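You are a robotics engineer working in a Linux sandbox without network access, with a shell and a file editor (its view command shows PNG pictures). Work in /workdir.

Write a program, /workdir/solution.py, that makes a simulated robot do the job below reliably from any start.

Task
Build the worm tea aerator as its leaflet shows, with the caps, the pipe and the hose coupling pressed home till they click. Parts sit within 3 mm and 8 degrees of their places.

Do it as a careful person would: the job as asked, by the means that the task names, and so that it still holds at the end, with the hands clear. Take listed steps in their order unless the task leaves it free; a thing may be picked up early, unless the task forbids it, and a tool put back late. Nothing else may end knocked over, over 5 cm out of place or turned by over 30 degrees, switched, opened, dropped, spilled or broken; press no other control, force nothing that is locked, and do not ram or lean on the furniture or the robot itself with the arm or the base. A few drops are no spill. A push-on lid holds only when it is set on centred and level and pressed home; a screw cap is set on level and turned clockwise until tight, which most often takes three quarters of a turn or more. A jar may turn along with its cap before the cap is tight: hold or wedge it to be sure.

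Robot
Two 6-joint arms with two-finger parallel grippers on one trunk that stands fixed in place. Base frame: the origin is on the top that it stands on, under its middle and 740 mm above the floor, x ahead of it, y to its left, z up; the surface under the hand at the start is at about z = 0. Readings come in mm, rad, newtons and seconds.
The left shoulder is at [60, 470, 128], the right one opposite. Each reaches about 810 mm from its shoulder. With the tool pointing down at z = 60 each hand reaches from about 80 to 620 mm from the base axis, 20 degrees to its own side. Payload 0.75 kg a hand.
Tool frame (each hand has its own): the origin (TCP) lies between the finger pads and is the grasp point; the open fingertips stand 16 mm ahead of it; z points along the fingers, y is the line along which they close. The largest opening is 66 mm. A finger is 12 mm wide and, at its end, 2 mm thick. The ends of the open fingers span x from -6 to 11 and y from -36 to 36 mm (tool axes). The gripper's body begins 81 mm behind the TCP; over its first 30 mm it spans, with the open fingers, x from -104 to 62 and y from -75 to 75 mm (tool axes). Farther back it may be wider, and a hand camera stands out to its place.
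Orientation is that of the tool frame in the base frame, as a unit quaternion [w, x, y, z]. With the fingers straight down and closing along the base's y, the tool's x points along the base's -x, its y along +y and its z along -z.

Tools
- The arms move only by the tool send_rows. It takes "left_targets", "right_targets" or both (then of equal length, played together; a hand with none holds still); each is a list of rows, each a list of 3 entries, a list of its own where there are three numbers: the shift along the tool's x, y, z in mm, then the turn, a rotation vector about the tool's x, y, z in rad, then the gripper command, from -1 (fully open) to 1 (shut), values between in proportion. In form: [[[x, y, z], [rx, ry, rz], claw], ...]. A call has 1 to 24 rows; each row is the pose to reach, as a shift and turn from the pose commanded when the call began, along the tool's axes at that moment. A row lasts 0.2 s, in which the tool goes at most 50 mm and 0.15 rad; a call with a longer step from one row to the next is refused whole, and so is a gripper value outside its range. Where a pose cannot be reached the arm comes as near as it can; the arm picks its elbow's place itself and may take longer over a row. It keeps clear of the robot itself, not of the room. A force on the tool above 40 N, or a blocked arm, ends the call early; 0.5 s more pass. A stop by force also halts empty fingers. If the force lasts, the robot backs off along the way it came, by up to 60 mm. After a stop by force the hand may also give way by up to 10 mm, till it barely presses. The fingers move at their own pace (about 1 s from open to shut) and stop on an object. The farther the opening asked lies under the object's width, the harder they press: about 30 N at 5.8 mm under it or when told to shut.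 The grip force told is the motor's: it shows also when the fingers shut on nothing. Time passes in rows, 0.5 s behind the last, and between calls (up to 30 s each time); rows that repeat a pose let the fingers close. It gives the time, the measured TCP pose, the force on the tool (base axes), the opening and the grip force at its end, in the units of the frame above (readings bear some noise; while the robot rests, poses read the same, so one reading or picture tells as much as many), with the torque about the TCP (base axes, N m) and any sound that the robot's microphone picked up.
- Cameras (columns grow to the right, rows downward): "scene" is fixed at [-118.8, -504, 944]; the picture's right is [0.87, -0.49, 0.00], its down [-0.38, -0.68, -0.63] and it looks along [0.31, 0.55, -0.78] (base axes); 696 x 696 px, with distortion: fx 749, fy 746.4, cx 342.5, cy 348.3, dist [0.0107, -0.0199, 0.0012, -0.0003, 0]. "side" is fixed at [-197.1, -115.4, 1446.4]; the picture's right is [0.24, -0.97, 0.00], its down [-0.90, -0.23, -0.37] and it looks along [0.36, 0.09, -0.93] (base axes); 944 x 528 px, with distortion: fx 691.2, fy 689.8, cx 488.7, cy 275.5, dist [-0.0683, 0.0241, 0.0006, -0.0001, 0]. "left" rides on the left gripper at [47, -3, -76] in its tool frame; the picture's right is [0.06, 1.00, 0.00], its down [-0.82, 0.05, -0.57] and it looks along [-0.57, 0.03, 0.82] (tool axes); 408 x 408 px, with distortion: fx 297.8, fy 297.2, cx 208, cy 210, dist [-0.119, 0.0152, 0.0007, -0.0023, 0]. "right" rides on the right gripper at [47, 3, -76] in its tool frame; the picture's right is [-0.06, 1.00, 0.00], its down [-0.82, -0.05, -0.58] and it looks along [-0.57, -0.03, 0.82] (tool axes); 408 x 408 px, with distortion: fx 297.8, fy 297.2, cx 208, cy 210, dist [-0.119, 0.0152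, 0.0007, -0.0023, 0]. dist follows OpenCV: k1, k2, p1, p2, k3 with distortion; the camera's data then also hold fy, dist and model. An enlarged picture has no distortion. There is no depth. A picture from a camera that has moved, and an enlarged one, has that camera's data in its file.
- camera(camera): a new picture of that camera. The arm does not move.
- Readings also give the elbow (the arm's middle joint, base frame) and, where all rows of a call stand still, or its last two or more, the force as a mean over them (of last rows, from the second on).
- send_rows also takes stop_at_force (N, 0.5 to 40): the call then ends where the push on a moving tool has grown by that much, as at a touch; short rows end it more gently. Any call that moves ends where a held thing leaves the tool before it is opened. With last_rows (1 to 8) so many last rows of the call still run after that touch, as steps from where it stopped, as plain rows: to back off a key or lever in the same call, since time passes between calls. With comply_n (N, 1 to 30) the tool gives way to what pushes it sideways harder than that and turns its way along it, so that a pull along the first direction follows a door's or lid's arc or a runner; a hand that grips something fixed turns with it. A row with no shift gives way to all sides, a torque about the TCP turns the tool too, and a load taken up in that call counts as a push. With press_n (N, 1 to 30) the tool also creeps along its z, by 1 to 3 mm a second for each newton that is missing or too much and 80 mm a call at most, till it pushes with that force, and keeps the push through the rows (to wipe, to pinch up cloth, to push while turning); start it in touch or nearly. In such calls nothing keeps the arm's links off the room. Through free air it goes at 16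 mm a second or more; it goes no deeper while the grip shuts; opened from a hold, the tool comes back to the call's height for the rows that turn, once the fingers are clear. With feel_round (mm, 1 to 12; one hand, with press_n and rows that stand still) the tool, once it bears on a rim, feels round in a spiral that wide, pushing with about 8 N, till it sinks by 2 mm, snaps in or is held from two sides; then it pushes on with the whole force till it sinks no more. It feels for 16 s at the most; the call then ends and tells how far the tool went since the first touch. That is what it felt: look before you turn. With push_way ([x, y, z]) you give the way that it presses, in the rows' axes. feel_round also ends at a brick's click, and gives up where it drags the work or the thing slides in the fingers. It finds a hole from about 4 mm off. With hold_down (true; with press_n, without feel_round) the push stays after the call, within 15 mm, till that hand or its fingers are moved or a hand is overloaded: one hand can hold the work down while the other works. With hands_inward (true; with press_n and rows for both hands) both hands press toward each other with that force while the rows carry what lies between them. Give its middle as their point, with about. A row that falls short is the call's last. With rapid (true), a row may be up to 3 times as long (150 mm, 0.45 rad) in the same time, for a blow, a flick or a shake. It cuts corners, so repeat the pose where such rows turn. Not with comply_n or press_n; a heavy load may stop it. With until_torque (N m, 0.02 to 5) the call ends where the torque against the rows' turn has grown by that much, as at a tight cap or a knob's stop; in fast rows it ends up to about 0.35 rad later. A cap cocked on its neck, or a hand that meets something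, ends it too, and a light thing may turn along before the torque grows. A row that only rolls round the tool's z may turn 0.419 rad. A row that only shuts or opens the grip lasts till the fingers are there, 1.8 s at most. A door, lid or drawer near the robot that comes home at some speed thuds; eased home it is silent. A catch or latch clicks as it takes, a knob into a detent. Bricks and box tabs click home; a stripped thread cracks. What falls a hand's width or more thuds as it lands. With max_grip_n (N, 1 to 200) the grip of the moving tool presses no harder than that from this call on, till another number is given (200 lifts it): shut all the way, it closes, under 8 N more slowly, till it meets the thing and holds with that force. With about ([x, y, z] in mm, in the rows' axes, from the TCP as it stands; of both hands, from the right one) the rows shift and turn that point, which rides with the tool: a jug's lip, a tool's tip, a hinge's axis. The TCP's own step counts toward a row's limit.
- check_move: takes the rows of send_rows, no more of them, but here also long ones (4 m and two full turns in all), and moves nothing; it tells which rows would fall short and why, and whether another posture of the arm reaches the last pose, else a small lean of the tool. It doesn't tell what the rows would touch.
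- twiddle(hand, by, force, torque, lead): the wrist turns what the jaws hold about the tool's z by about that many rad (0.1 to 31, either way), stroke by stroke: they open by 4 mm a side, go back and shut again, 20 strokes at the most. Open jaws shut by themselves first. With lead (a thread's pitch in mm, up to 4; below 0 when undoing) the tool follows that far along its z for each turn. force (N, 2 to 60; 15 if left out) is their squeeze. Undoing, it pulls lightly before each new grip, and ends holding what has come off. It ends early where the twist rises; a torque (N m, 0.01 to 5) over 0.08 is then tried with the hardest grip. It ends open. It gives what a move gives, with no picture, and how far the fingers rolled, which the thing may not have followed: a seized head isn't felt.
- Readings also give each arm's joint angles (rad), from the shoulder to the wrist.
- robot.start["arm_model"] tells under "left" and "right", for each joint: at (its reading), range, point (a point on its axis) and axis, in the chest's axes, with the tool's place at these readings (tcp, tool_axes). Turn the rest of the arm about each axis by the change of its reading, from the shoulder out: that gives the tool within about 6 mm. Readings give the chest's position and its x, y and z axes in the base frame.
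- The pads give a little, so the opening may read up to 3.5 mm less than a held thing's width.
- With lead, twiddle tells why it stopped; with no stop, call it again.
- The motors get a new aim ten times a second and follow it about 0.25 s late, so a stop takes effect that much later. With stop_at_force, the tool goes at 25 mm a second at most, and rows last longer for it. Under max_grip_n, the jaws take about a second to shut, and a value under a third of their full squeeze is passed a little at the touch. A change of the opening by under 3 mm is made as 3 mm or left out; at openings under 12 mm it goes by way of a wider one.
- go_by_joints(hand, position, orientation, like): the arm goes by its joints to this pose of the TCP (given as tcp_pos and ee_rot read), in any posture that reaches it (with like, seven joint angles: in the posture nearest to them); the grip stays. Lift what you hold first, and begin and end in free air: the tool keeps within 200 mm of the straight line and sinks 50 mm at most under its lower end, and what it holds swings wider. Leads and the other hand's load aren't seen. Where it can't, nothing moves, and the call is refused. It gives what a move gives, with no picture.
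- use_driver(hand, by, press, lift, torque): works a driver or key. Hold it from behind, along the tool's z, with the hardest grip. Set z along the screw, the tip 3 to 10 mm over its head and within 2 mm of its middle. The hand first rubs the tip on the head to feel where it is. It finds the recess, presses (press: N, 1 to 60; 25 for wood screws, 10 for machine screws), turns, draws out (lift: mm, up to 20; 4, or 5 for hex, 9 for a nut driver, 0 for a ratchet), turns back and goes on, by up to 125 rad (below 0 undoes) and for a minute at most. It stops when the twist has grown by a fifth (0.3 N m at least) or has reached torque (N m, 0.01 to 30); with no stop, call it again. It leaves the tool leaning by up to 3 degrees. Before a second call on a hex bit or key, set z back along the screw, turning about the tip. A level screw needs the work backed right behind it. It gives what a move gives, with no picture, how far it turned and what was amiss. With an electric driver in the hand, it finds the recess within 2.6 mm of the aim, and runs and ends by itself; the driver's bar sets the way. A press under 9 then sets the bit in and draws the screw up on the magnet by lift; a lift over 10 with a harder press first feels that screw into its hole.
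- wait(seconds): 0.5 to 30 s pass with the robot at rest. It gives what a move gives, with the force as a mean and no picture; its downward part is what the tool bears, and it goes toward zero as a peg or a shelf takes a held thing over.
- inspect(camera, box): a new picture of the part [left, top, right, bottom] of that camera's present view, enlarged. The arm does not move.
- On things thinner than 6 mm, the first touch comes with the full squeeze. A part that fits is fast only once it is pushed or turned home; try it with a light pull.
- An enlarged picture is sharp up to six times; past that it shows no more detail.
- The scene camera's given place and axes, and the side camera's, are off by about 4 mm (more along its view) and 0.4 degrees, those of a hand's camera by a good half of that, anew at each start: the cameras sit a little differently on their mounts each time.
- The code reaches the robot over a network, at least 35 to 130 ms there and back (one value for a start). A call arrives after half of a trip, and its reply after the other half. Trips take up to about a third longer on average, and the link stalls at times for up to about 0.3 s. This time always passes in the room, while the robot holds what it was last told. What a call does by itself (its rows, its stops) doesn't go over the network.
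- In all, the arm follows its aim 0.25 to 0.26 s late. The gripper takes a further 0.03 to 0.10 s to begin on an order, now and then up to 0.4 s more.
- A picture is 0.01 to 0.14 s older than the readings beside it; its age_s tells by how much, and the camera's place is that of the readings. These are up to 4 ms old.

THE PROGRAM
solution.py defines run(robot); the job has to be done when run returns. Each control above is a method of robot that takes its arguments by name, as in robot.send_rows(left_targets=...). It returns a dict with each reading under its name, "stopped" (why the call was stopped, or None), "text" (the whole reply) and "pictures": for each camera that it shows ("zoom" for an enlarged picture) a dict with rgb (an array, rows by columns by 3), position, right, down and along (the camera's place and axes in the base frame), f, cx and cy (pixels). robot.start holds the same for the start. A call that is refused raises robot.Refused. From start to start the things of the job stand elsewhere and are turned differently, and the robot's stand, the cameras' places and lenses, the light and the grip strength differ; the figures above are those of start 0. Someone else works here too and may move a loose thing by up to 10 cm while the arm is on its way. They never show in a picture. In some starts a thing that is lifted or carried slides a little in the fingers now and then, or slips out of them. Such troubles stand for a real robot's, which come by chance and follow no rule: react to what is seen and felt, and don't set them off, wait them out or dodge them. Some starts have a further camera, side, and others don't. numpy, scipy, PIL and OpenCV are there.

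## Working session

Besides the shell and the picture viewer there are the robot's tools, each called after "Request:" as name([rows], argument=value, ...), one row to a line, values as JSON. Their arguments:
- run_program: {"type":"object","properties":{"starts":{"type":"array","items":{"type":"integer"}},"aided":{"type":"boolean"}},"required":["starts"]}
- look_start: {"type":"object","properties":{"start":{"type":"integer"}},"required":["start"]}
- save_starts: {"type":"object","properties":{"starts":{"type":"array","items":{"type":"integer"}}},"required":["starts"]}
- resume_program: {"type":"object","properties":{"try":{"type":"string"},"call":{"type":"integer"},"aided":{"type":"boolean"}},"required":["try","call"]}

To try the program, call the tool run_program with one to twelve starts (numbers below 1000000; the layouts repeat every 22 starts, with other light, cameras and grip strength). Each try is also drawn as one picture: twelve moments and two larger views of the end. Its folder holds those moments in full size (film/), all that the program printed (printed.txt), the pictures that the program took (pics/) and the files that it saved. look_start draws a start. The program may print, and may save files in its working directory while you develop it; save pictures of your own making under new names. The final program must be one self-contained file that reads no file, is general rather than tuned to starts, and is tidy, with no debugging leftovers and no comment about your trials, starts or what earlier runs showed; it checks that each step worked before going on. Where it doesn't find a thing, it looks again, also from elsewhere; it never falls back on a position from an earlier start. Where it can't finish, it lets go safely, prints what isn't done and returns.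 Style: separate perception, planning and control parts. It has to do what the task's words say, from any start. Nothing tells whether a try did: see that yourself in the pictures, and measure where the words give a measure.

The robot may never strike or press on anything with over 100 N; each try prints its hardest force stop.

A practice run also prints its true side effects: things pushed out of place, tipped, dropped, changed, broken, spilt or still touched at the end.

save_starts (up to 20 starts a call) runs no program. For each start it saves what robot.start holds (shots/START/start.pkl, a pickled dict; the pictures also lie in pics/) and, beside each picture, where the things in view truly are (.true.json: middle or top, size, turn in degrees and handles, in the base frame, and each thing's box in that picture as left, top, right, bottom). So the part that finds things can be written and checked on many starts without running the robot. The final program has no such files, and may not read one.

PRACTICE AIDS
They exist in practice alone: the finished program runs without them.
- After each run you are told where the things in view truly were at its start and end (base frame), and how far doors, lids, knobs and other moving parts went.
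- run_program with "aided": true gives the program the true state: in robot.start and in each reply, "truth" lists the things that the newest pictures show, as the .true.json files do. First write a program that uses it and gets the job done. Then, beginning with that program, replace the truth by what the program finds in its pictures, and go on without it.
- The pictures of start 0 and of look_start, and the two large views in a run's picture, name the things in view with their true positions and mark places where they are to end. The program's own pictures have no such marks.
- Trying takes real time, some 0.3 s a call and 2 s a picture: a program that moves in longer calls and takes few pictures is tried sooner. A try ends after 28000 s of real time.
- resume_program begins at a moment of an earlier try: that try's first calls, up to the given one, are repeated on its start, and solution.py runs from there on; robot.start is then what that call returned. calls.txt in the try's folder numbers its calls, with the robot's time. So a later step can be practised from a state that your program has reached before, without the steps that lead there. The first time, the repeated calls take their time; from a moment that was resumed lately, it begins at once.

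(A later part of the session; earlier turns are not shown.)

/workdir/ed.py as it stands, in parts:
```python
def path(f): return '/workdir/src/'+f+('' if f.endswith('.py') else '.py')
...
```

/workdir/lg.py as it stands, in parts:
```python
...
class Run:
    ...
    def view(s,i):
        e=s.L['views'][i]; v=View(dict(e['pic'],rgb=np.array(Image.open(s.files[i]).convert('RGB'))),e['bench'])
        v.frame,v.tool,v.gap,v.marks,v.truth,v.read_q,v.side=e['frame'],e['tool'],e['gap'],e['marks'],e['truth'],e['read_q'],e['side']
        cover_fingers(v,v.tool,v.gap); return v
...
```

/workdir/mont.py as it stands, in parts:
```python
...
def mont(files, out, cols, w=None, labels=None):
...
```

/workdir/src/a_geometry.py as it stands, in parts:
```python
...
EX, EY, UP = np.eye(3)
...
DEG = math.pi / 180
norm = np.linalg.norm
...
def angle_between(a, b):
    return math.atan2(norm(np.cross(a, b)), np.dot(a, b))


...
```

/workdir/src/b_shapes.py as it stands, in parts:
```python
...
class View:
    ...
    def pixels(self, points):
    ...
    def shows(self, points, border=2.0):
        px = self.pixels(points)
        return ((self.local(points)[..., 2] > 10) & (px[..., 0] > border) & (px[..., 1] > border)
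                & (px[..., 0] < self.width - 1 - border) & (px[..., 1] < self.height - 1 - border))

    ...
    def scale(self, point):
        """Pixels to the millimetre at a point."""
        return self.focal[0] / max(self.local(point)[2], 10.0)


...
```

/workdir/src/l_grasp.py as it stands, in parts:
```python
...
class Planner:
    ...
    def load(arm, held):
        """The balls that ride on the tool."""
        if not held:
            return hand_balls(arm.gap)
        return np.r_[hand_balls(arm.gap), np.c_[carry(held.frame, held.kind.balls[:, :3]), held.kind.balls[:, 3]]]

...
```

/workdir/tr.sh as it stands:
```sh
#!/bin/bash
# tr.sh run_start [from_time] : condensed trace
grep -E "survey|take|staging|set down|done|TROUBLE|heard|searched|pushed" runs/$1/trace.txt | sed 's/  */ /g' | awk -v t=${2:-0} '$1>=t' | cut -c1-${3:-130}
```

View /workdir/tmp/m.png

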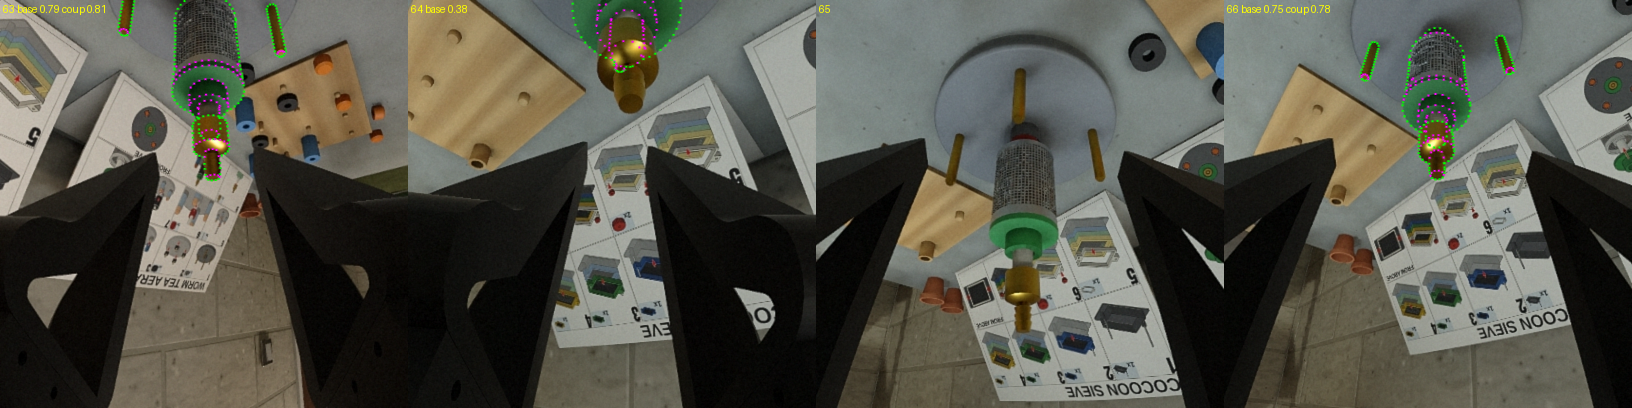

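```bash
cd /workdir; cut -c1-190 runs/019_start4/trace.txt | sed -n '8,75p'; cat plan1.py | head -60
```

```text
  99.5 c65 v27 survey basket(351,-196,49;3;1.6) stone(396,146,22;1;1.5) gasket(325,165,12;29;1.3) coupling(190,-167,24;91;1.2) lid(152,-274,18;14;1.5) stone(342,236,31;0;1.3) cap(208,229,18;
  99.5 c65 v27 take pipe [ 315.07 -356.22   91.5 ] [0. 0. 1.] right lean 10.00 cost 0.11 
 121.8 c67 v28    follow 0.87 0.88 0.81 89 [-1.04  0.21  1.33]
 124.5 c69 v29    follow 0.87 0.93 0.75 130 [0.52 0.04 1.  ]
 124.5 c69 v29    near look [0.52 0.04 2.33] 0.00 lean 10.00
 129.4 c71 v29    grasp miss [-1.05 -0.33 -0.63]
 129.4 c71 v29    grasp miss [-1.05 -0.33 -0.63]
 130.5 c72 v29    gap 14.60 squeeze 26.30
 134.7 c73 v29    seating lean 9.74 drop 0.00 q [ 1.15  0.49  1.14 -0.    1.35  0.  ] cost 0.17
 134.7 c73 v29 FAULT ['drop', 'pipe', 0, 0.7]
 138.3 c74 v29 FAULT drop at [322.7  -65.98 240.51]
 141.5 c77 v29 TROUBLE Slip injected
 148.4 c82 v30    pipe 0.72 0.73 61 [ 376.94 -137.61    4.49] [ 0.57 -0.82  0.1 ]
 148.4 c82 v30    searched [(377, -138, 4)]
 148.4 c82 v30 take basket [ 351.34 -195.58   49.03] [-0.02  0.04  1.  ] right lean -24.00 cost 0.00 staging
 156.0 c86 v32    follow 0.64 0.63 0.65 527 [ 0.24 -1.26  1.64]
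 156.0 c86 v32    near look [ 0.24 -1.26  1.67] 0.00 lean 0.00
 160.7 c88 v32    grasp miss [0.39 0.31 2.6 ]
 162.3 c89 v32    grasp miss [-1.68 -1.51 -1.88]
 165.1 c91 v32    gap 52.30 squeeze 13.80
 170.8 c94 v33    held 0.60 433 [ 0.44  0.67  0.14  0.41 -0.04 -0.02]
 175.9 c96 v33    set down [  79.39 -178.65   41.67] [-0.01 -0.01  1.  ] force [-0.6  1.7  6.3]
 180.7 c98 v33 take pipe [ 376.94 -137.61    4.49] [ 0.57 -0.82  0.1 ] NO PLAN staging
 184.3 c100 v34    follow 0.72 0.72 0.67 98 [-0.01 -1.36  1.11]
 184.3 c100 v34 take pipe [ 376.93 -138.97    5.6 ] [ 0.56 -0.82  0.1 ] NO PLAN staging
 187.6 c102 v35    follow 0.82 0.82 0.64 97 [  6.97   2.32 -11.65]
 187.6 c102 v35 take pipe [ 383.9  -136.65   -6.04] [ 0.58 -0.81  0.07] NO PLAN staging
 190.7 c104 v36    follow 0.85 0.85 0.68 100 [ 4.13 -0.92 -4.42]
 190.7 c104 v36 take pipe [ 388.04 -137.57  -10.46] [ 0.6  -0.8   0.04] NO PLAN staging
 194.1 c106 v37    follow 0.88 0.88 0.79 96 [ 0.18  0.18 -0.44]
 194.1 c106 v37 take pipe [ 388.22 -137.39  -10.9 ] [ 0.61 -0.79  0.01] NO PLAN staging
 197.2 c108 v38    follow 0.88 0.88 0.81 95 [ 0.2  -0.71  0.33]
 197.2 c108 v38 TROUBLE Trouble no pipe can be taken
 200.9 c110 v39    pipe 0.46 0.44 91 [416.56  93.19  81.61] [-0.    0.01  1.  ]
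 200.9 c110 v39    searched []
 206.1 c112 v40    pipe 0.42 0.47 161 [346.65 -81.62  83.19] [-0.02 -0.    1.  ]
 206.1 c112 v40    searched []
 214.6 c115 v41    pipe 0.44 0.50 97 [377.57 -12.97  83.99] [-0.  0.  1.]
 214.6 c115 v41    searched []
 219.4 c117 v42    pipe 0.62 0.62 104 [ 449.88 -124.64    8.14] [-0.01  1.    0.02]
 219.4 c117 v42    searched []
 227.6 c120 v43    pipe 0.36 0.33 116 [339.01 205.55  91.19] [-0.01 -0.01  1.  ]
 227.6 c120 v43    searched []
 231.7 c122 v44    pipe 0.51 0.43 45 [  62.23 -183.23   82.35] [ 0.01 -0.    1.  ]
 231.7 c122 v44    searched []
 240.9 c125 v45    pipe 0.54 0.50 70 [ 378.55 -137.38    5.55] [ 0.66 -0.75 -0.03]
 240.9 c125 v45    searched []
 248.5 c128 v46    pipe 0.36 0.40 162 [324.89 247.52  92.05] [-0.02  0.01  1.  ]
 248.5 c128 v46    searched []
 252.2 c130 v47    pipe 0.36 0.39 96 [219.32  93.87  81.88] [0. 0. 1.]
 252.2 c130 v47    searched []
 260.6 c133 v48    pipe 0.69 0.73 80 [ 376.73 -138.76    5.79] [-0.63  0.77  0.06]
 260.6 c133 v48    searched [(377, -139, 6)]
 260.6 c133 v48 take pipe [ 376.73 -138.76    5.79] [-0.63  0.77  0.06] NO PLAN staging
 263.3 c135 v49    follow 0.78 0.78 0.66 100 [ 6.39 -0.89 -7.78]
 263.3 c135 v49 take pipe [ 383.12 -139.65   -1.99] [-0.64  0.77  0.04] NO PLAN staging
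 266.4 c137 v50    follow 0.79 0.79 0.73 97 [-1.74  0.07  2.05]
 266.4 c137 v50 take pipe [ 381.38 -139.58    0.07] [-0.63  0.78  0.03] NO PLAN staging
 269.5 c139 v51    follow 0.83 0.83 0.73 99 [ 2.23  0.86 -3.06]
 269.5 c139 v51 take pipe [ 383.61 -138.73   -2.99] [-0.63  0.78  0.03] NO PLAN staging
 272.6 c141 v52    follow 0.83 0.83 0.76 99 [-1.36 -0.47  1.77]
 272.6 c141 v52 take pipe [ 382.24 -139.19   -1.22] [-0.63  0.78  0.02] NO PLAN staging
 276.5 c143 v53    follow 0.75 0.75 0.73 99 [-0.12 -0.47  0.83]
 280.2 c145 v54    pipe 0.45 0.38 99 [281.92 108.96  81.41] [-0.01  0.01  1.  ]
 280.2 c145 v54    searched []
 282.6 c147 v55    pipe 0.40 0.31 99 [282.42 108.54  81.49] [-0.01  0.    1.  ]
 282.6 c147 v55    searched []
 287.5 c149 v56    pipe 0.49 0.56 160 [339.92 -95.52  83.55] [-0.01 -0.    1.  ]
from det import *
from l_grasp import *
def scene(s):
    f='tmp/scene%d.pkl'%s
    if not os.path.exists(f):
        sc,V,arms,t=build(s)
        sg=[(v,fit_base(v,sc.base_shape,sc.base,20)) for v in V if v.tag in('base','find')]
        sc.calibrate(list(arms.values()),[Sighting(v,f,True) for v,f in sg if f])
        for v in V: arms[v.side].place_view(v)
        S=[v for v in V if v.tag in('survey','find')]
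        pickle.dump(dict(base=sc.base,boards=[(b.frame,b.pegs is LARGE_PEGS) for b in find_boards(S)],leaf=find_leaflets(S),pots=find_pots(S),loose=[(p.kind.name,p.frame) for p in sc.loose],arms={k:(a.errors,a.mount_error,a.told_mount) for k,a in arms.items()}),open(f,'wb'))
    D=pickle.load(open(f,'rb')); sc=Scene(); K={st[0].kind.name:st[0].kind for st in STEPS}
    sc.base,sc.leaflets,sc.pots=D['base'],D['leaf'],D['pots']; sc.boards=[Board(f,LARGE_PEGS if l else SMALL_PEGS) for f,l in D['boards']]
    sc.loose=[Part(K[n],f) for n,f in D['loose'] if abs(f[1,3])<590]
    sc.loose+=[Part(PIPE,pose(None,carry(b.frame,HOLDER)+UP*91.5)) for b in sc.boards if b.pegs is LARGE_PEGS]
    class R:
        start=start(s); Refused=ValueError; check_move=staticmethod(lambda **k:{"text":""})
    arms=[Arm(R,k) for k in('left','right')]
    for a in arms:
        a.errors,a.mount_error,a.told_mount=D['arms'][a.side]
        a.read_q=a.kinematics.posture(pose(tool_axes(0,-10*DEG),a.kinematics.shoulder*[1,1,0]+[220,0,270]))
    return sc,arms
if __name__=='__main__':
  for s in map(int,sys.argv[1:]):
    sc,arms=scene(s); P=Planner(sc,arms); t=time.time(); out=[]
    for seats in STEPS:
        kind=seats[0].kind; o=[]
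        for seat in sorted(seats,key=lambda st:-norm(carry(sc.base,st.frame[:3,3])-arms[0].kinematics.shoulder)):
            parts=[p for p in sc.loose if p.kind is kind]
            pl=P.direct(parts,seat)
            if pl is None: o.append('NONE(%s)'%','.join('%d'%(angle_between(p.axis,UP)/DEG) for p in parts)); parts and sc.loose.remove(max(parts,key=lambda p:angle_between(p.axis,UP)))
            else:
                sc.loose.remove(pl.part); pu=P.seating(pl.arm,seat,pl.grip)
                o.append('%s l%d c%.1f d%d'%(pl.arm.side[0],round(pl.lean/DEG),pl.cost,pu.drop))
            sc.set_built(seat)
        out.append(kind.name[:4]+': '+', '.join(o))
    print(s,'%.0fs'%(time.time()-t),' | '.join(out))
```

```bash
cd /workdir; python3 lg.py 019_start4 30 34 37 r37; sed -n 8p runs/019_start4/trace.txt
```

```text
  99.5 c65 v27 survey basket(351,-196,49;3;1.6) stone(396,146,22;1;1.5) gasket(325,165,12;29;1.3) coupling(190,-167,24;91;1.2) lid(152,-274,18;14;1.5) stone(342,236,31;0;1.3) cap(208,229,18;1;1.8) cap(144,205,9;1;1.1) stone(405,300,22;0;1.5) stone(307,439,23;0;1.6) gasket(266,361,15;1;1.5) gasket(391,441,6;1;1.4) gasket(342,302,15;0;1.6) cap(214,341,18;0;1.7) cap(153,301,13;28;1.5) gasket(246,-82,16;74;0.7) collar(266,-328,20;2;1.8) pipe(315,-356,92;0;0.0)
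```

View /workdir/tmp/m.png

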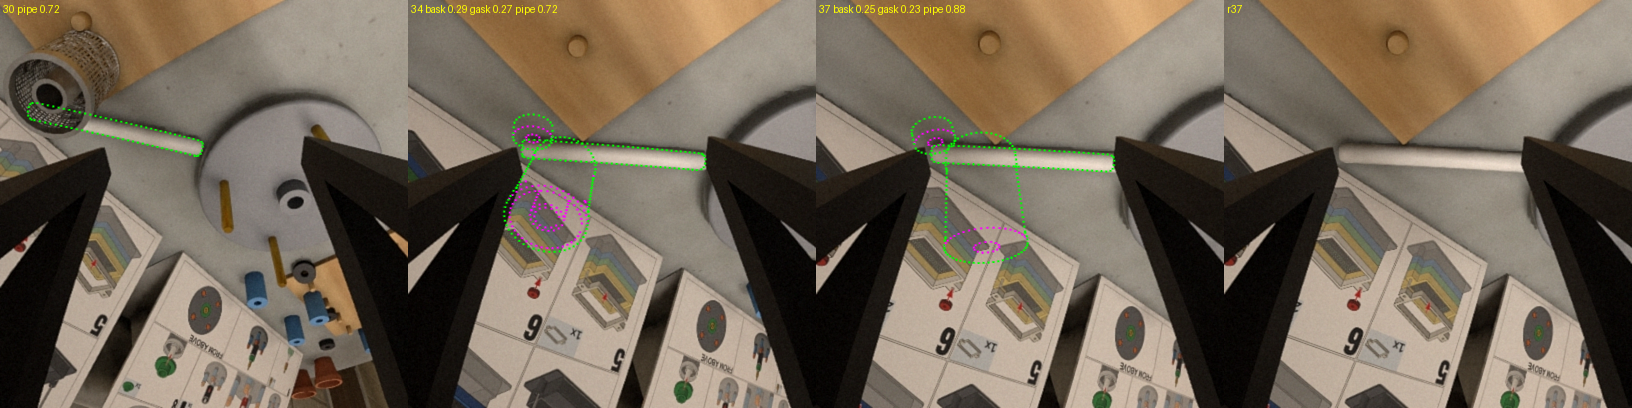

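```bash
cd /workdir; grep -H "TROUBLE" runs/*/trace.txt | grep -v injected | sed 's/:.*TROUBLE/ /' | cut -c1-150 | sort | uniq -c | awk '{$1=$1};1' | head -70; echo; grep -H "  held " runs/01[3-9]*/trace.txt | tr -d '[]' | awk '{d=sqrt($8*$8+$9*$9+$10*$10); a=sqrt($11*$11+$12*$12+$13*$13); if (d>6||a>10) print $1,$2,$4,$6,d,a}' | grep -v start36 | head -40
```

```text
2 runs/009_start0/trace.txt the cap has moved
3 runs/009_start0/trace.txt the gasket has moved
1 runs/012_start0/trace.txt Lost the base is not where it was
1 runs/012_start1/trace.txt Bump stopped in row 11 (right hand): the force on the tool passed its limit at 46 N (the readings are from after the stop);
2 runs/012_start1/trace.txt Trouble the coupling does not go on
1 runs/013_start0/trace.txt Missing the gasket is not where it was
4 runs/013_start0/trace.txt Trouble the cap has moved
10 runs/013_start0/trace.txt Trouble the fingers did not close on the cap
1 runs/013_start10/trace.txt Missing the gasket is not where it was
1 runs/013_start2/trace.txt Missing the pipe is not on
13 runs/013_start2/trace.txt Missing the pipe is not where it was
14 runs/013_start8/trace.txt Trouble no clear way
1 runs/015_start0/trace.txt Slip stopped in row 10 (right hand): the held thing left the tool; the commanded pose is now the measured one
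10 runs/015_start14/trace.txt Missing the pipe is not where it was
2 runs/015_start14/trace.txt Trouble no pipe is to be seen
1 runs/015_start14/trace.txt Trouble the pipe has moved
1 runs/015_start14/trace.txt Trouble the straight way leaves the reach
1 runs/015_start16/trace.txt Missing the gasket is not where it was
1 runs/015_start3/trace.txt Missing the gasket is not where it was
1 runs/016_start0/trace.txt Slip stopped in row 6 (left hand): the held thing left the tool; the commanded pose is now the measured one
20 runs/016_start14/trace.txt Trouble no way to press on the pipe
2 runs/016_start2/trace.txt Lost the base is not where it was
2 runs/016_start2/trace.txt Missing the gasket is not where it was
1 runs/016_start2/trace.txt NoWay no clear way
1 runs/016_start2/trace.txt Trouble no way to put the stone on
5 runs/016_start2/trace.txt Trouble the gasket has moved
2 runs/016_start23/trace.txt NoWay no clear way
1 runs/016_start26/trace.txt Missing the cap is not where it was
1 runs/016_start26/trace.txt Trouble the cap has moved
3 runs/016_start27/trace.txt Missing the gasket is not where it was
1 runs/016_start27/trace.txt Slip stopped in row 11 (left hand): the held thing left the tool; the commanded pose is now the measured one
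3 runs/016_start27/trace.txt Unseen no gasket is to be seen
1 runs/016_start28/trace.txt Trouble the gasket has moved
1 runs/016_start29/trace.txt Missing the stone is not where it was
1 runs/016_start29/trace.txt Trouble the stone has moved
1 runs/016_start31/trace.txt Missing the pipe is not where it was
3 runs/016_start31/trace.txt Unseen no pipe is to be seen
1 runs/016_start33/trace.txt Trouble the gasket has moved
1 runs/016_start34/trace.txt Trouble the cap has moved
1 runs/016_start35/trace.txt Missing the pipe is not where it was
1 runs/016_start35/trace.txt Trouble the pipe has moved
3 runs/016_start35/trace.txt Unseen no pipe is to be seen
20 runs/019_start14/trace.txt Lost the base is not where it was
1 runs/019_start14/trace.txt NoWay no clear way
6 runs/019_start35/trace.txt Lost the base is not where it was
1 runs/019_start35/trace.txt Slip stopped in row 6 (right hand): the held thing left the tool; the commanded pose is now the measured one
2 runs/019_start35/trace.txt Trouble no way to put the coupling on
3 runs/019_start35/trace.txt Trouble the coupling does not go on
1 runs/019_start35/trace.txt Trouble the straight way leaves the reach
20 runs/019_start36/trace.txt Lost the base is not where it was
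1 runs/019_start39/trace.txt Missing the gasket is not where it was
12 runs/019_start4/trace.txt Trouble no pipe can be taken
1 runs/019_start4/trace.txt Unseen no pipe is to be seen
1 runs/019_start40/trace.txt Unseen no cap is to be seen
1 runs/019_start49/trace.txt Trouble no way to put the stone on
1 runs/019_start49/trace.txt Trouble the straight way leaves the reach
1 runs/019_start53/trace.txt Missing the gasket is not where it was
1 runs/019_start53/trace.txt Trouble the basket has moved
1 runs/019_start53/trace.txt Trouble the cap has moved
1 runs/019_start57/trace.txt Missing the cap is not where it was

runs/013_start2/trace.txt: 745.7 v106 0.63 3.0181 10.0609
runs/015_start14/trace.txt: 695.7 v102 0.53 9.65978 10.6278
runs/015_start14/trace.txt: 701.3 v103 0.61 8.41402 3.34374
runs/016_start23/trace.txt: 137.0 v28 0.80 6.0391 1.07047
runs/019_start35/trace.txt: 718.5 v101 0.67 3.30232 17.485
runs/019_start49/trace.txt: 353.7 v60 0.34 12.2658 7.82259
runs/019_start49/trace.txt: 364.4 v61 0.45 12.3429 29.1317
runs/019_start49/trace.txt: 377.5 v62 0.94 5.23501 13.9305
```

```bash
cd /workdir; for d in 015_start0 016_start0 016_start27 019_start35; do echo "== $d"; grep -B6 -A4 "TROUBLE Slip stopped" runs/$d/trace.txt | cut -c1-175; done; echo; grep -B8 -A12 "353.7 c.* held" runs/019_start49/trace.txt | cut -c1-170; grep -B12 -A3 "Unseen" runs/019_start40/trace.txt | cut -c1-150
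```

```text
== 015_start0
 868.6 c448 v118    follow 0.79 0.82 164 [0.5  0.   0.33]
 868.6 c448 v118    near look [0.5  0.   0.95] 0.26 lean -90.00
 873.8 c450 v118    grasp miss [0.9  0.58 1.93]
 875.4 c451 v118    grasp miss [0.87 0.69 1.92]
 878.0 c453 v118    gap 25.10 squeeze 28.40
 880.9 c454 v118    [right send_rows] stopped in row 10 (right hand): the held thing left the tool; the commanded pose is now the measured one
 880.9 c454 v118 TROUBLE Slip stopped in row 10 (right hand): the held thing left the tool; the commanded pose is now the measured one
 889.9 c459 v119 END cpu 74 real 874
== 016_start0
 312.8 c174 v57    near look [0.24 0.29 0.13] 0.00 lean 10.00
 317.1 c176 v57    grasp miss [ 1.28 -0.14  0.57]
 317.1 c176 v57    grasp miss [ 1.28 -0.14  0.57]
 318.3 c177 v57    gap 28.00 squeeze 19.20
 321.7 c178 v57    seating lean 10.31 drop 0.00 q [-1.14  0.47  1.44  0.    1.05 -0.  ] cost 0.17
 323.9 c179 v57    [left send_rows] stopped in row 6 (left hand): the held thing left the tool; the commanded pose is now the measured one
 323.9 c179 v57 TROUBLE Slip stopped in row 6 (left hand): the held thing left the tool; the commanded pose is now the measured one
 329.9 c184 v58    searched [(279, 374, 33), (348, 492, 24), (373, 274, 31)]
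 329.9 c184 v58 take stone [372.86 273.82  31.31] [-0.01 -0.    1.  ] left lean 20.00 cost 0.13 
 335.0 c188 v60    follow 0.93 0.94 141 [ 0.27  0.07 -0.02]
 335.0 c188 v60    near look [0.27 0.07 0.03] 0.00 lean 10.00
== 016_start27
 241.9 c136 v44    over seat [-0.33  0.5   5.96]
 243.7 c137 v44    settled [ 0.68 -0.17  3.69]
 246.0 c138 v44    sunk [ 1.68 -2.37 -4.56] force [ 4.7 -6.   5. ] sight [ 0.33 -0.46 -0.83]
 246.0 c139 v45    held 0.73 106 [ 0.04 -0.04  0.2   0.28  2.42 -0.06]
 246.0 c139 v45    seen [ 1.46 -2.19 -4.76]
 249.5 c140 v45    [left send_rows] stopped in row 11 (left hand): the held thing left the tool; the commanded pose is now the measured one
 249.5 c140 v45 TROUBLE Slip stopped in row 11 (left hand): the held thing left the tool; the commanded pose is now the measured one
 256.5 c145 v46    base 0.80 238 [ 0.16 -0.3  -0.64 -0.06  0.14  0.1 ]
 256.5 c145 v46    check 0.12 0.04 64 [ 0.05  0.   12.45  0.02  0.05  0.  ]
 260.6 c147 v47    base 0.77 302 [-0.34  0.96 -0.3   0.13  0.22 -0.04]
 260.6 c147 v47    check 0.11 0.08 60 [ 0.04  0.01  5.53 -0.02  0.04  0.  ]
== 019_start35
 588.0 c303 v83    follow 0.73 0.74 0.73 121 [ 0.08  0.08 -1.23]
 588.0 c303 v83    near look [ 0.08  0.08 -0.62] 0.19 lean 45.00
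 593.0 c305 v83    grasp miss [-0.37 -0.29 -1.18]
 593.0 c305 v83    grasp miss [-0.37 -0.29 -1.18]
 594.2 c306 v83    gap 24.70 squeeze 27.00
 596.4 c307 v83    [right send_rows] stopped in row 6 (right hand): the held thing left the tool; the commanded pose is now the measured one
 596.4 c307 v83 TROUBLE Slip stopped in row 6 (right hand): the held thing left the tool; the commanded pose is now the measured one
 604.0 c312 v84    searched [(187, -133, 24)]
 604.0 c312 v84 take coupling [ 187.13 -133.4    24.02] [-0.44  0.17  0.88] right lean 30.00 cost 0.33 
 606.8 c315 v86    enlarged 1.31 [ 189.53 -125.6    12.03] [-0.18  0.92 -0.34]
 606.8 c315 v86    check_move every row is in reach

 335.7 c183 v57 done stone False 0.15
 335.7 c183 v57 take stone [351.79 155.74  31.51] [0.01 0.   1.  ] left lean 20.00 cost 0.05 
 341.9 c187 v59    follow 0.92 0.93 0.91 146 [ 0.25 -0.24 -0.45]
 341.9 c187 v59    near look [ 0.25 -0.24 -0.6 ] 0.00 lean 20.00
 346.2 c189 v59    grasp miss [ 0.5   0.51 -0.84]
 346.2 c189 v59    grasp miss [ 0.5   0.51 -0.84]
 347.5 c190 v59    gap 28.00 squeeze 21.80
 349.9 c191 v59    seating lean 19.79 drop 0.00 q [-1.2   0.7   1.08 -0.    1.01  0.  ] cost 0.05
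 353.7 c193 v60    held 0.34 139 [ 5.3   0.19 11.06 -0.98  7.74  0.57]
 353.7 c193 v60    base 0.75 360 [ 0.33  0.22  0.59 -0.27 -0.09 -0.32]
 353.7 c193 v60    over seat [13.41 10.9   9.14]
 364.4 c198 v61    held 0.45 153 [11.26  0.6   5.02 -1.05 29.08  1.38]
 364.4 c198 v61    base 0.70 267 [-0.09 -0.47  0.4  -0.2  -0.06  0.16]
 364.4 c198 v61    over seat [-6.69 17.93  2.29]
 377.5 c202 v62    held 0.94 109 [ 4.31  0.26 -2.96 -0.08 13.93  0.09]
 377.5 c202 v62    base 0.78 151 [-0.88 -0.69  0.03 -0.03  0.06 -0.06]
 377.5 c202 v62    over seat [-2.54  9.56  5.87]
 377.5 c202 v62 TROUBLE Trouble the straight way leaves the reach
 377.5 c202 v62 TROUBLE Trouble no way to put the stone on
 377.5 c202 v62    check_move every row is in reach
 377.5 c202 v62    check_move every row is in reach
 751.2 c395 v106    searched []
 755.4 c397 v107    searched []
 765.1 c400 v108    searched []
 775.1 c404 v109    searched []
 777.9 c406 v110    searched []
 785.0 c409 v111    searched []
 796.0 c413 v112    searched []
 799.8 c415 v113    searched []
 808.3 c418 v114    searched []
 819.8 c422 v115    searched []
 824.0 c424 v116    searched []
 832.7 c427 v117    searched []
 832.7 c427 v117 TROUBLE Unseen no cap is to be seen
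 839.7 c430 v118    searched []
 844.2 c432 v119    searched []
 848.6 c434 v120    searched []
```

```bash
cd /workdir; python3 lg.py 019_start49 r60 60 61 62; ./tr.sh 019_start40 600 170 | grep -v "searched \[\]" | head -24; sed -n 8p runs/019_start40/trace.txt | cut -c1-600
```

```text
 628.5 c336 v89 set down [ 81.44 181.26 11.43] [0.83 0.56 0.01] force [1.5 5.2 1.6]
 631.4 c338 v89 take cap [ 81.44 181.26 11.43] [0.83 0.56 0.01] left lean 45.00 cost 2.28 
 670.5 c358 v93 pushed [-0.66 0.87 -8.73] force [ 1.1 -2.4 9.7]
 674.6 c361 v93 [left send_rows] heard: snap
 683.1 c366 v94 done cap True 0.35
 832.7 c427 v117 TROUBLE Unseen no cap is to be seen
 877.9 c444 v124 searched [(210, 146, 16)]
 877.9 c444 v124 take cap [210.22 145.54 15.73] [-0.75 0.65 -0.13] NO PLAN staging
 894.0 c449 v126 take cap [209.98 148.34 15.52] [ 0.56 -0.01 -0.83] left lean 110.00 cost 3.95 staging
 930.0 c467 v130 [left send_rows] heard: snap
 937.0 c472 v131 done cap True 0.01
 937.0 c472 v131 take pipe [ 327.4 -432.1 91.5] [0. 0. 1.] right lean 10.00 cost 0.08 
 980.7 c495 v135 [right send_rows] heard: snap
 988.3 c500 v136 done pipe True -0.25
 988.3 c500 v136 take collar [ 199.27 -225.1 20.5 ] [0.01 0.02 1. ] right lean 30.00 cost 1.18 
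1036.4 c523 v142 done collar False 1.40
1036.4 c523 v142 take basket [ 374.37 -329.28 49.69] [-0.02 0.01 1. ] right lean 20.00 cost 0.40 
1087.9 c549 v148 done basket False -0.21
1087.9 c549 v148 take lid [ 228.73 -346.46 21.38] [0.01 0.01 1. ] right lean 10.00 cost 0.28 
1130.2 c572 v154 done lid False -0.55
1130.2 c572 v154 take coupling [ 198.75 -401.24 23.37] [-0.77 0.64 -0. ] right lean -128.00 cost 2.13 staging
1163.7 c585 v157 set down [ 119.93 -181.33 12.47] [-1. -0.06 0.04] force [-0.2 0.8 -1.7]
1166.8 c587 v157 take coupling [ 119.93 -181.33 12.47] [-1. -0.06 0.04] right lean 45.00 cost 0.75 
1209.6 c608 v161 pushed [ 0.13 0.14 -8.18] force [-1.1 -0.5 8.2]
 100.0 c65 v27 survey basket(373,-329,51;1;1.5) stone(285,155,32;0;1.9) stone(395,83,15;90;1.1) cap(235,90,9;1;1.3) stone(455,96,23;0;1.5) collar(199,-225,20;2;1.5) gasket(459,324,6;2;1.6) gasket(458,252,6;2;1.6) stone(296,289,32;2;1.8) coupling(208,146,25;6;0.8) cap(172,208,8;179;1.4) gasket(303,400,6;1;1.7) gasket(401,380,6;1;1.5) cap(234,392,9;2;1.7) lid(229,-346,19;1;0.9) coupling(197,-403,23;90;1.5) pipe(327,-432,92;0;0.0)
```

View /workdir/tmp/m.png

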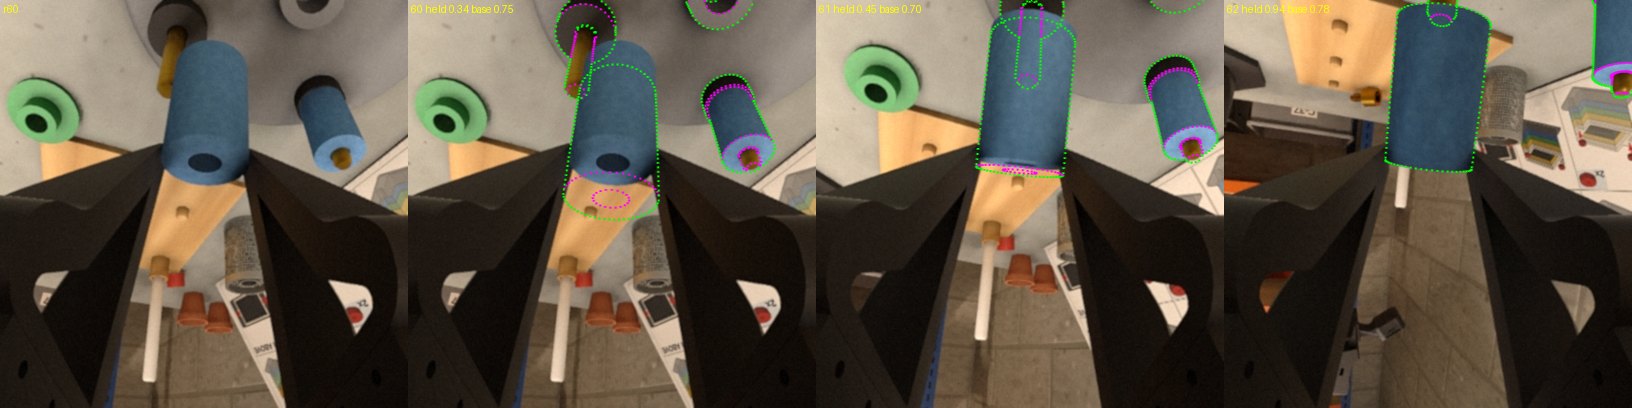

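```bash
cd /workdir; cat > tmp/k3.py <<'E'
import sys; sys.path.insert(0,'/workdir')
from lg import *
R=Run('019_start40'); P=np.array([210,147,14.]); out=[]
for i,e in enumerate(R.L['views']):
    ms=[m for m in e['marks'] if norm((m[1][:3,3]-P)[:2])<22]
    if ms: print(i,' | '.join('%s z%d a%d '%(m[0],m[1][2,3],angle_between(m[1][:3,2],UP)/DEG)+' '.join('%.2f'%x for x in m[2:]) for m in ms))
for i in (10,11,96,97,124,125,126):
    v=R.view(i)
    if v.shows(P):
        x,y=v.pixels(P).astype(int); s=int(35*v.scale(P)); im=cv2.resize(cv2.copyMakeBorder(v.rgb,s,s,s,s,0)[y:y+2*s,x:x+2*s],(200,200),interpolation=cv2.INTER_CUBIC); out.append((im,str(i)))
mont([o[0] for o in out],'tmp/m.png',7,200,[o[1] for o in out])
E
python3 tmp/k3.py; for k in gasket stone cap pipe collar basket lid coupling; do python3 - <<E
import pickle,glob,numpy as np
s=[m[2] for f in glob.glob('runs/01[69]_*/log.pkl') for v in pickle.load(open(f,'rb'))['views'] for m in v['marks'] if m[0]=='held $k']
print('$k',len(s),np.round(np.sort(s)[:8],2),np.round(np.median(s),2))
E
done
```

```text
9 coupling z24 a6 0.54 0.72 0.89 1.00
10 coupling z29 a21 0.50 0.62 0.81 1.00
12 coupling z29 a15 0.41 0.50 0.66 1.00
52 coupling z21 a1 0.26 0.32 0.42 1.00
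102 coupling z28 a27 0.41 0.62 0.72 1.00
105 coupling z12 a72 0.42 0.56 0.70 0.82
120 coupling z24 a17 0.40 0.57 0.68 1.00
124 coupling z28 a14 0.41 0.51 0.67 0.92 | cap z15 a97 0.63 0.91 1.08 1.00
125 coupling z24 a20 0.21 0.51 0.46 1.00 | cap z15 a145 0.55 0.85 0.97 1.00
126 cap z14 a145 0.34 0.73 0.71 1.00
127 coupling z23 a17 0.23 0.49 0.47 1.00 | cap z16 a34 0.74 0.88 1.18 1.00
128 cap z13 a34 0.88 100.00
gasket 247 [0.56 0.57 0.57 0.6  0.6  0.6  0.61 0.61] 0.79
stone 233 [0.34 0.45 0.61 0.68 0.68 0.69 0.73 0.74] 0.92
cap 153 [0.77 0.78 0.78 0.78 0.79 0.79 0.79 0.79] 0.86
pipe 40 [0.68 0.69 0.7  0.71 0.71 0.72 0.72 0.73] 0.76
collar 54 [0.89 0.9  0.9  0.9  0.91 0.91 0.91 0.92] 0.94
basket 150 [0.44 0.46 0.47 0.47 0.48 0.48 0.48 0.48] 0.56
lid 54 [0.79 0.81 0.82 0.83 0.83 0.83 0.84 0.84] 0.87
coupling 98 [0.53 0.53 0.54 0.56 0.61 0.61 0.64 0.64] 0.74
```

View /workdir/tmp/m.png

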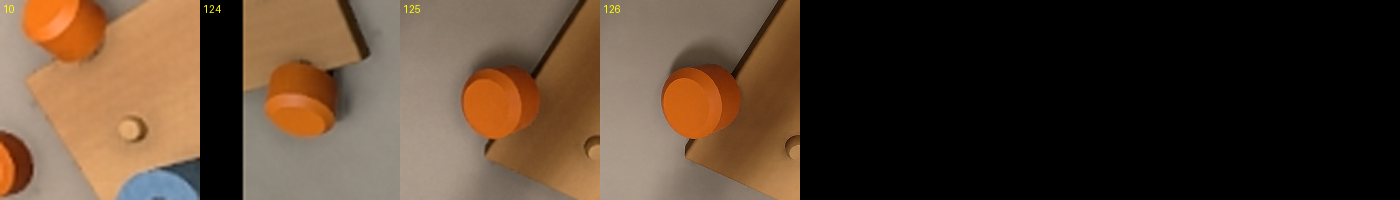

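```bash
cd /workdir; cat ed.py; cat src/h_route.py; grep -n "def clearance" -A32 src/a_geometry.py src/e_gripper.py | cut -d- -f3- | head -60
```

```text
def path(f): return '/workdir/src/'+f+('' if f.endswith('.py') else '.py')
def sub(f,a,b,n=1):
    s=open(path(f)).read(); assert s.count(a)>=1,(f,a)
    assert n==0 or s.count(a)==n,(f,a,s.count(a))
    open(path(f),'w').write(s.replace(a,b))
def between(f,a,b,new):
    """replace from the start of a up to (not including) b; b=None -> end of file"""
    s=open(path(f)).read(); assert s.count(a)==1,(f,a,s.count(a)); i=s.index(a)
    j=len(s) if b is None else s.index(b,i+len(a))
    open(path(f),'w').write(s[:i]+new+s[j:])
from g_calibrate import *  # DEV

# ======================================================================================
# Planning: ways through free air
# ======================================================================================


# Balls along the upper arm and the forearm: their shares of shoulder, elbow and wrist, and their radii.
LINK_SHARES = np.r_[np.linspace((1, 0, 0), (0, 1, 0), 7)[3:], np.linspace((0, 1, 0), (0, 0, 1), 8)[1:]]
LINK_RADII = np.array([35, 35, 38, 45, 40, 35, 35, 35, 38, 38, 38], float)


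def room_along(arm, postures, balls, blocks):
    """Room around the arm and the balls that ride on its tool, for each posture."""
    chains = [arm.kinematics.chain(q) for q in postures]
    hand = placed([tool for tool, _, _ in chains], balls)
    links = LINK_SHARES @ np.array([points[1:4] for _, points, _ in chains])
    return np.minimum(clearance(hand, balls[:, 3], blocks), clearance(links, LINK_RADII, blocks))


def sweep(arm, a, b):
    """About how far the hand travels between two postures."""
    reach = norm((arm.kinematics.tool(a)[:3, 3] + arm.kinematics.tool(b)[:3, 3]) / 2 - arm.kinematics.shoulder)
    return norm((b - a) * [reach + 40, reach, 420, 220, 220, 130])


def route(arm, goal, balls, blocks, margin):
    """Postures to pass on a clear way to the goal, lowest way first; None if there is no such way."""
    start, kinematics = arm.q, arm.kinematics
    ends = room_along(arm, [start, goal], balls, blocks)
    known = {}

    def clear(a, b):
        key = a.tobytes() + b.tobytes()
        if key not in known:
            postures = np.linspace(a, b, int(sweep(arm, a, b) / 14) + 2)
            needed = [min(margin, ends[0] - 1.5 + 0.1 * sweep(arm, start, q), ends[1] - 1.5 + 0.1 * sweep(arm, q, goal))
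                      for q in postures]
            known[key] = np.all(room_along(arm, postures, balls, blocks) >= needed)
        return known[key]

    heights = sorted(itertools.product((0, 35, 70, 120, 180, 260), repeat=2), key=sum)
    for detour in (False, True):
        for first, second in heights:
            way = [start, kinematics.raised(start, first) if first else start,
                   kinematics.raised(goal, second) if second else goal, goal]
            if detour:
                middle = (way[1] + way[2]) / 2
                way.insert(2, np.r_[middle[0], -0.6, 1.7, middle[3:]])
            legs = [(a, b) for a, b in zip(way, way[1:]) if a is not b]
            if all(clear(a, b) for a, b in sorted(legs, key=lambda leg: sweep(arm, *leg))):
                return [b for _, b in legs]
    return None


def viewing_pose(arm, point, distance, heading, lean, off_axis=0.0):
    """Tool pose from which the camera sees the point, `off_axis` toward the picture's free upper half."""
    axes = tool_axes(heading, lean)
    sight = arm.mount[:3, :3] @ [0, -math.sin(off_axis), math.cos(off_axis)]
    return pose(axes, point - axes @ (arm.mount[:3, 3] + distance * sight))


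def bearing(arm, point):
    way = np.asarray(point)[:2] - arm.kinematics.shoulder[:2]
    return math.atan2(way[1], way[0])


def polar(arm, reach, degrees, height, lean):
    """A tool pose given by its reach and bearing from the arm's shoulder, mirrored for the right arm."""
    heading = degrees * DEG * np.sign(arm.kinematics.shoulder[1])
    return pose(tool_axes(heading, lean * DEG), arm.kinematics.shoulder * [1, 1, 0] + reach * level(heading) + UP * height)


def parked(arm):
    return polar(arm, 220, 0, 270, -10)
src/e_gripper.py:84:def clearance(points, radii, blocks, enough=25.0):
    """Least room around each set of balls (the last axis but one), counted up to `enough`."""
    radii = np.broadcast_to(radii, points.shape[:-1])
    least = np.full(radii.shape, enough)
    low, high = points.reshape(-1, 3).min(0), points.reshape(-1, 3).max(0)
    middles, sizes = np.array([block.middle for block in blocks]), np.array([block.size for block in blocks])
    within = norm(np.clip(middles, low, high) - middles, axis=1) < sizes + radii.max() + enough
    for block in itertools.compress(blocks, within):
        near = ((points - block.middle) ** 2).sum(-1) < (block.size + radii + enough) ** 2
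        if near.any():
            least[near] = np.minimum(least[near], block.distance(points[near]) - radii[near])
    return least.min(-1)


def placed(frames, balls):
    """Centres of the balls for each of several frames."""
    frames = np.asarray(frames)
    return balls[:, :3] @ frames[:, :3, :3].transpose(0, 2, 1) + frames[:, None, :3, 3]
```

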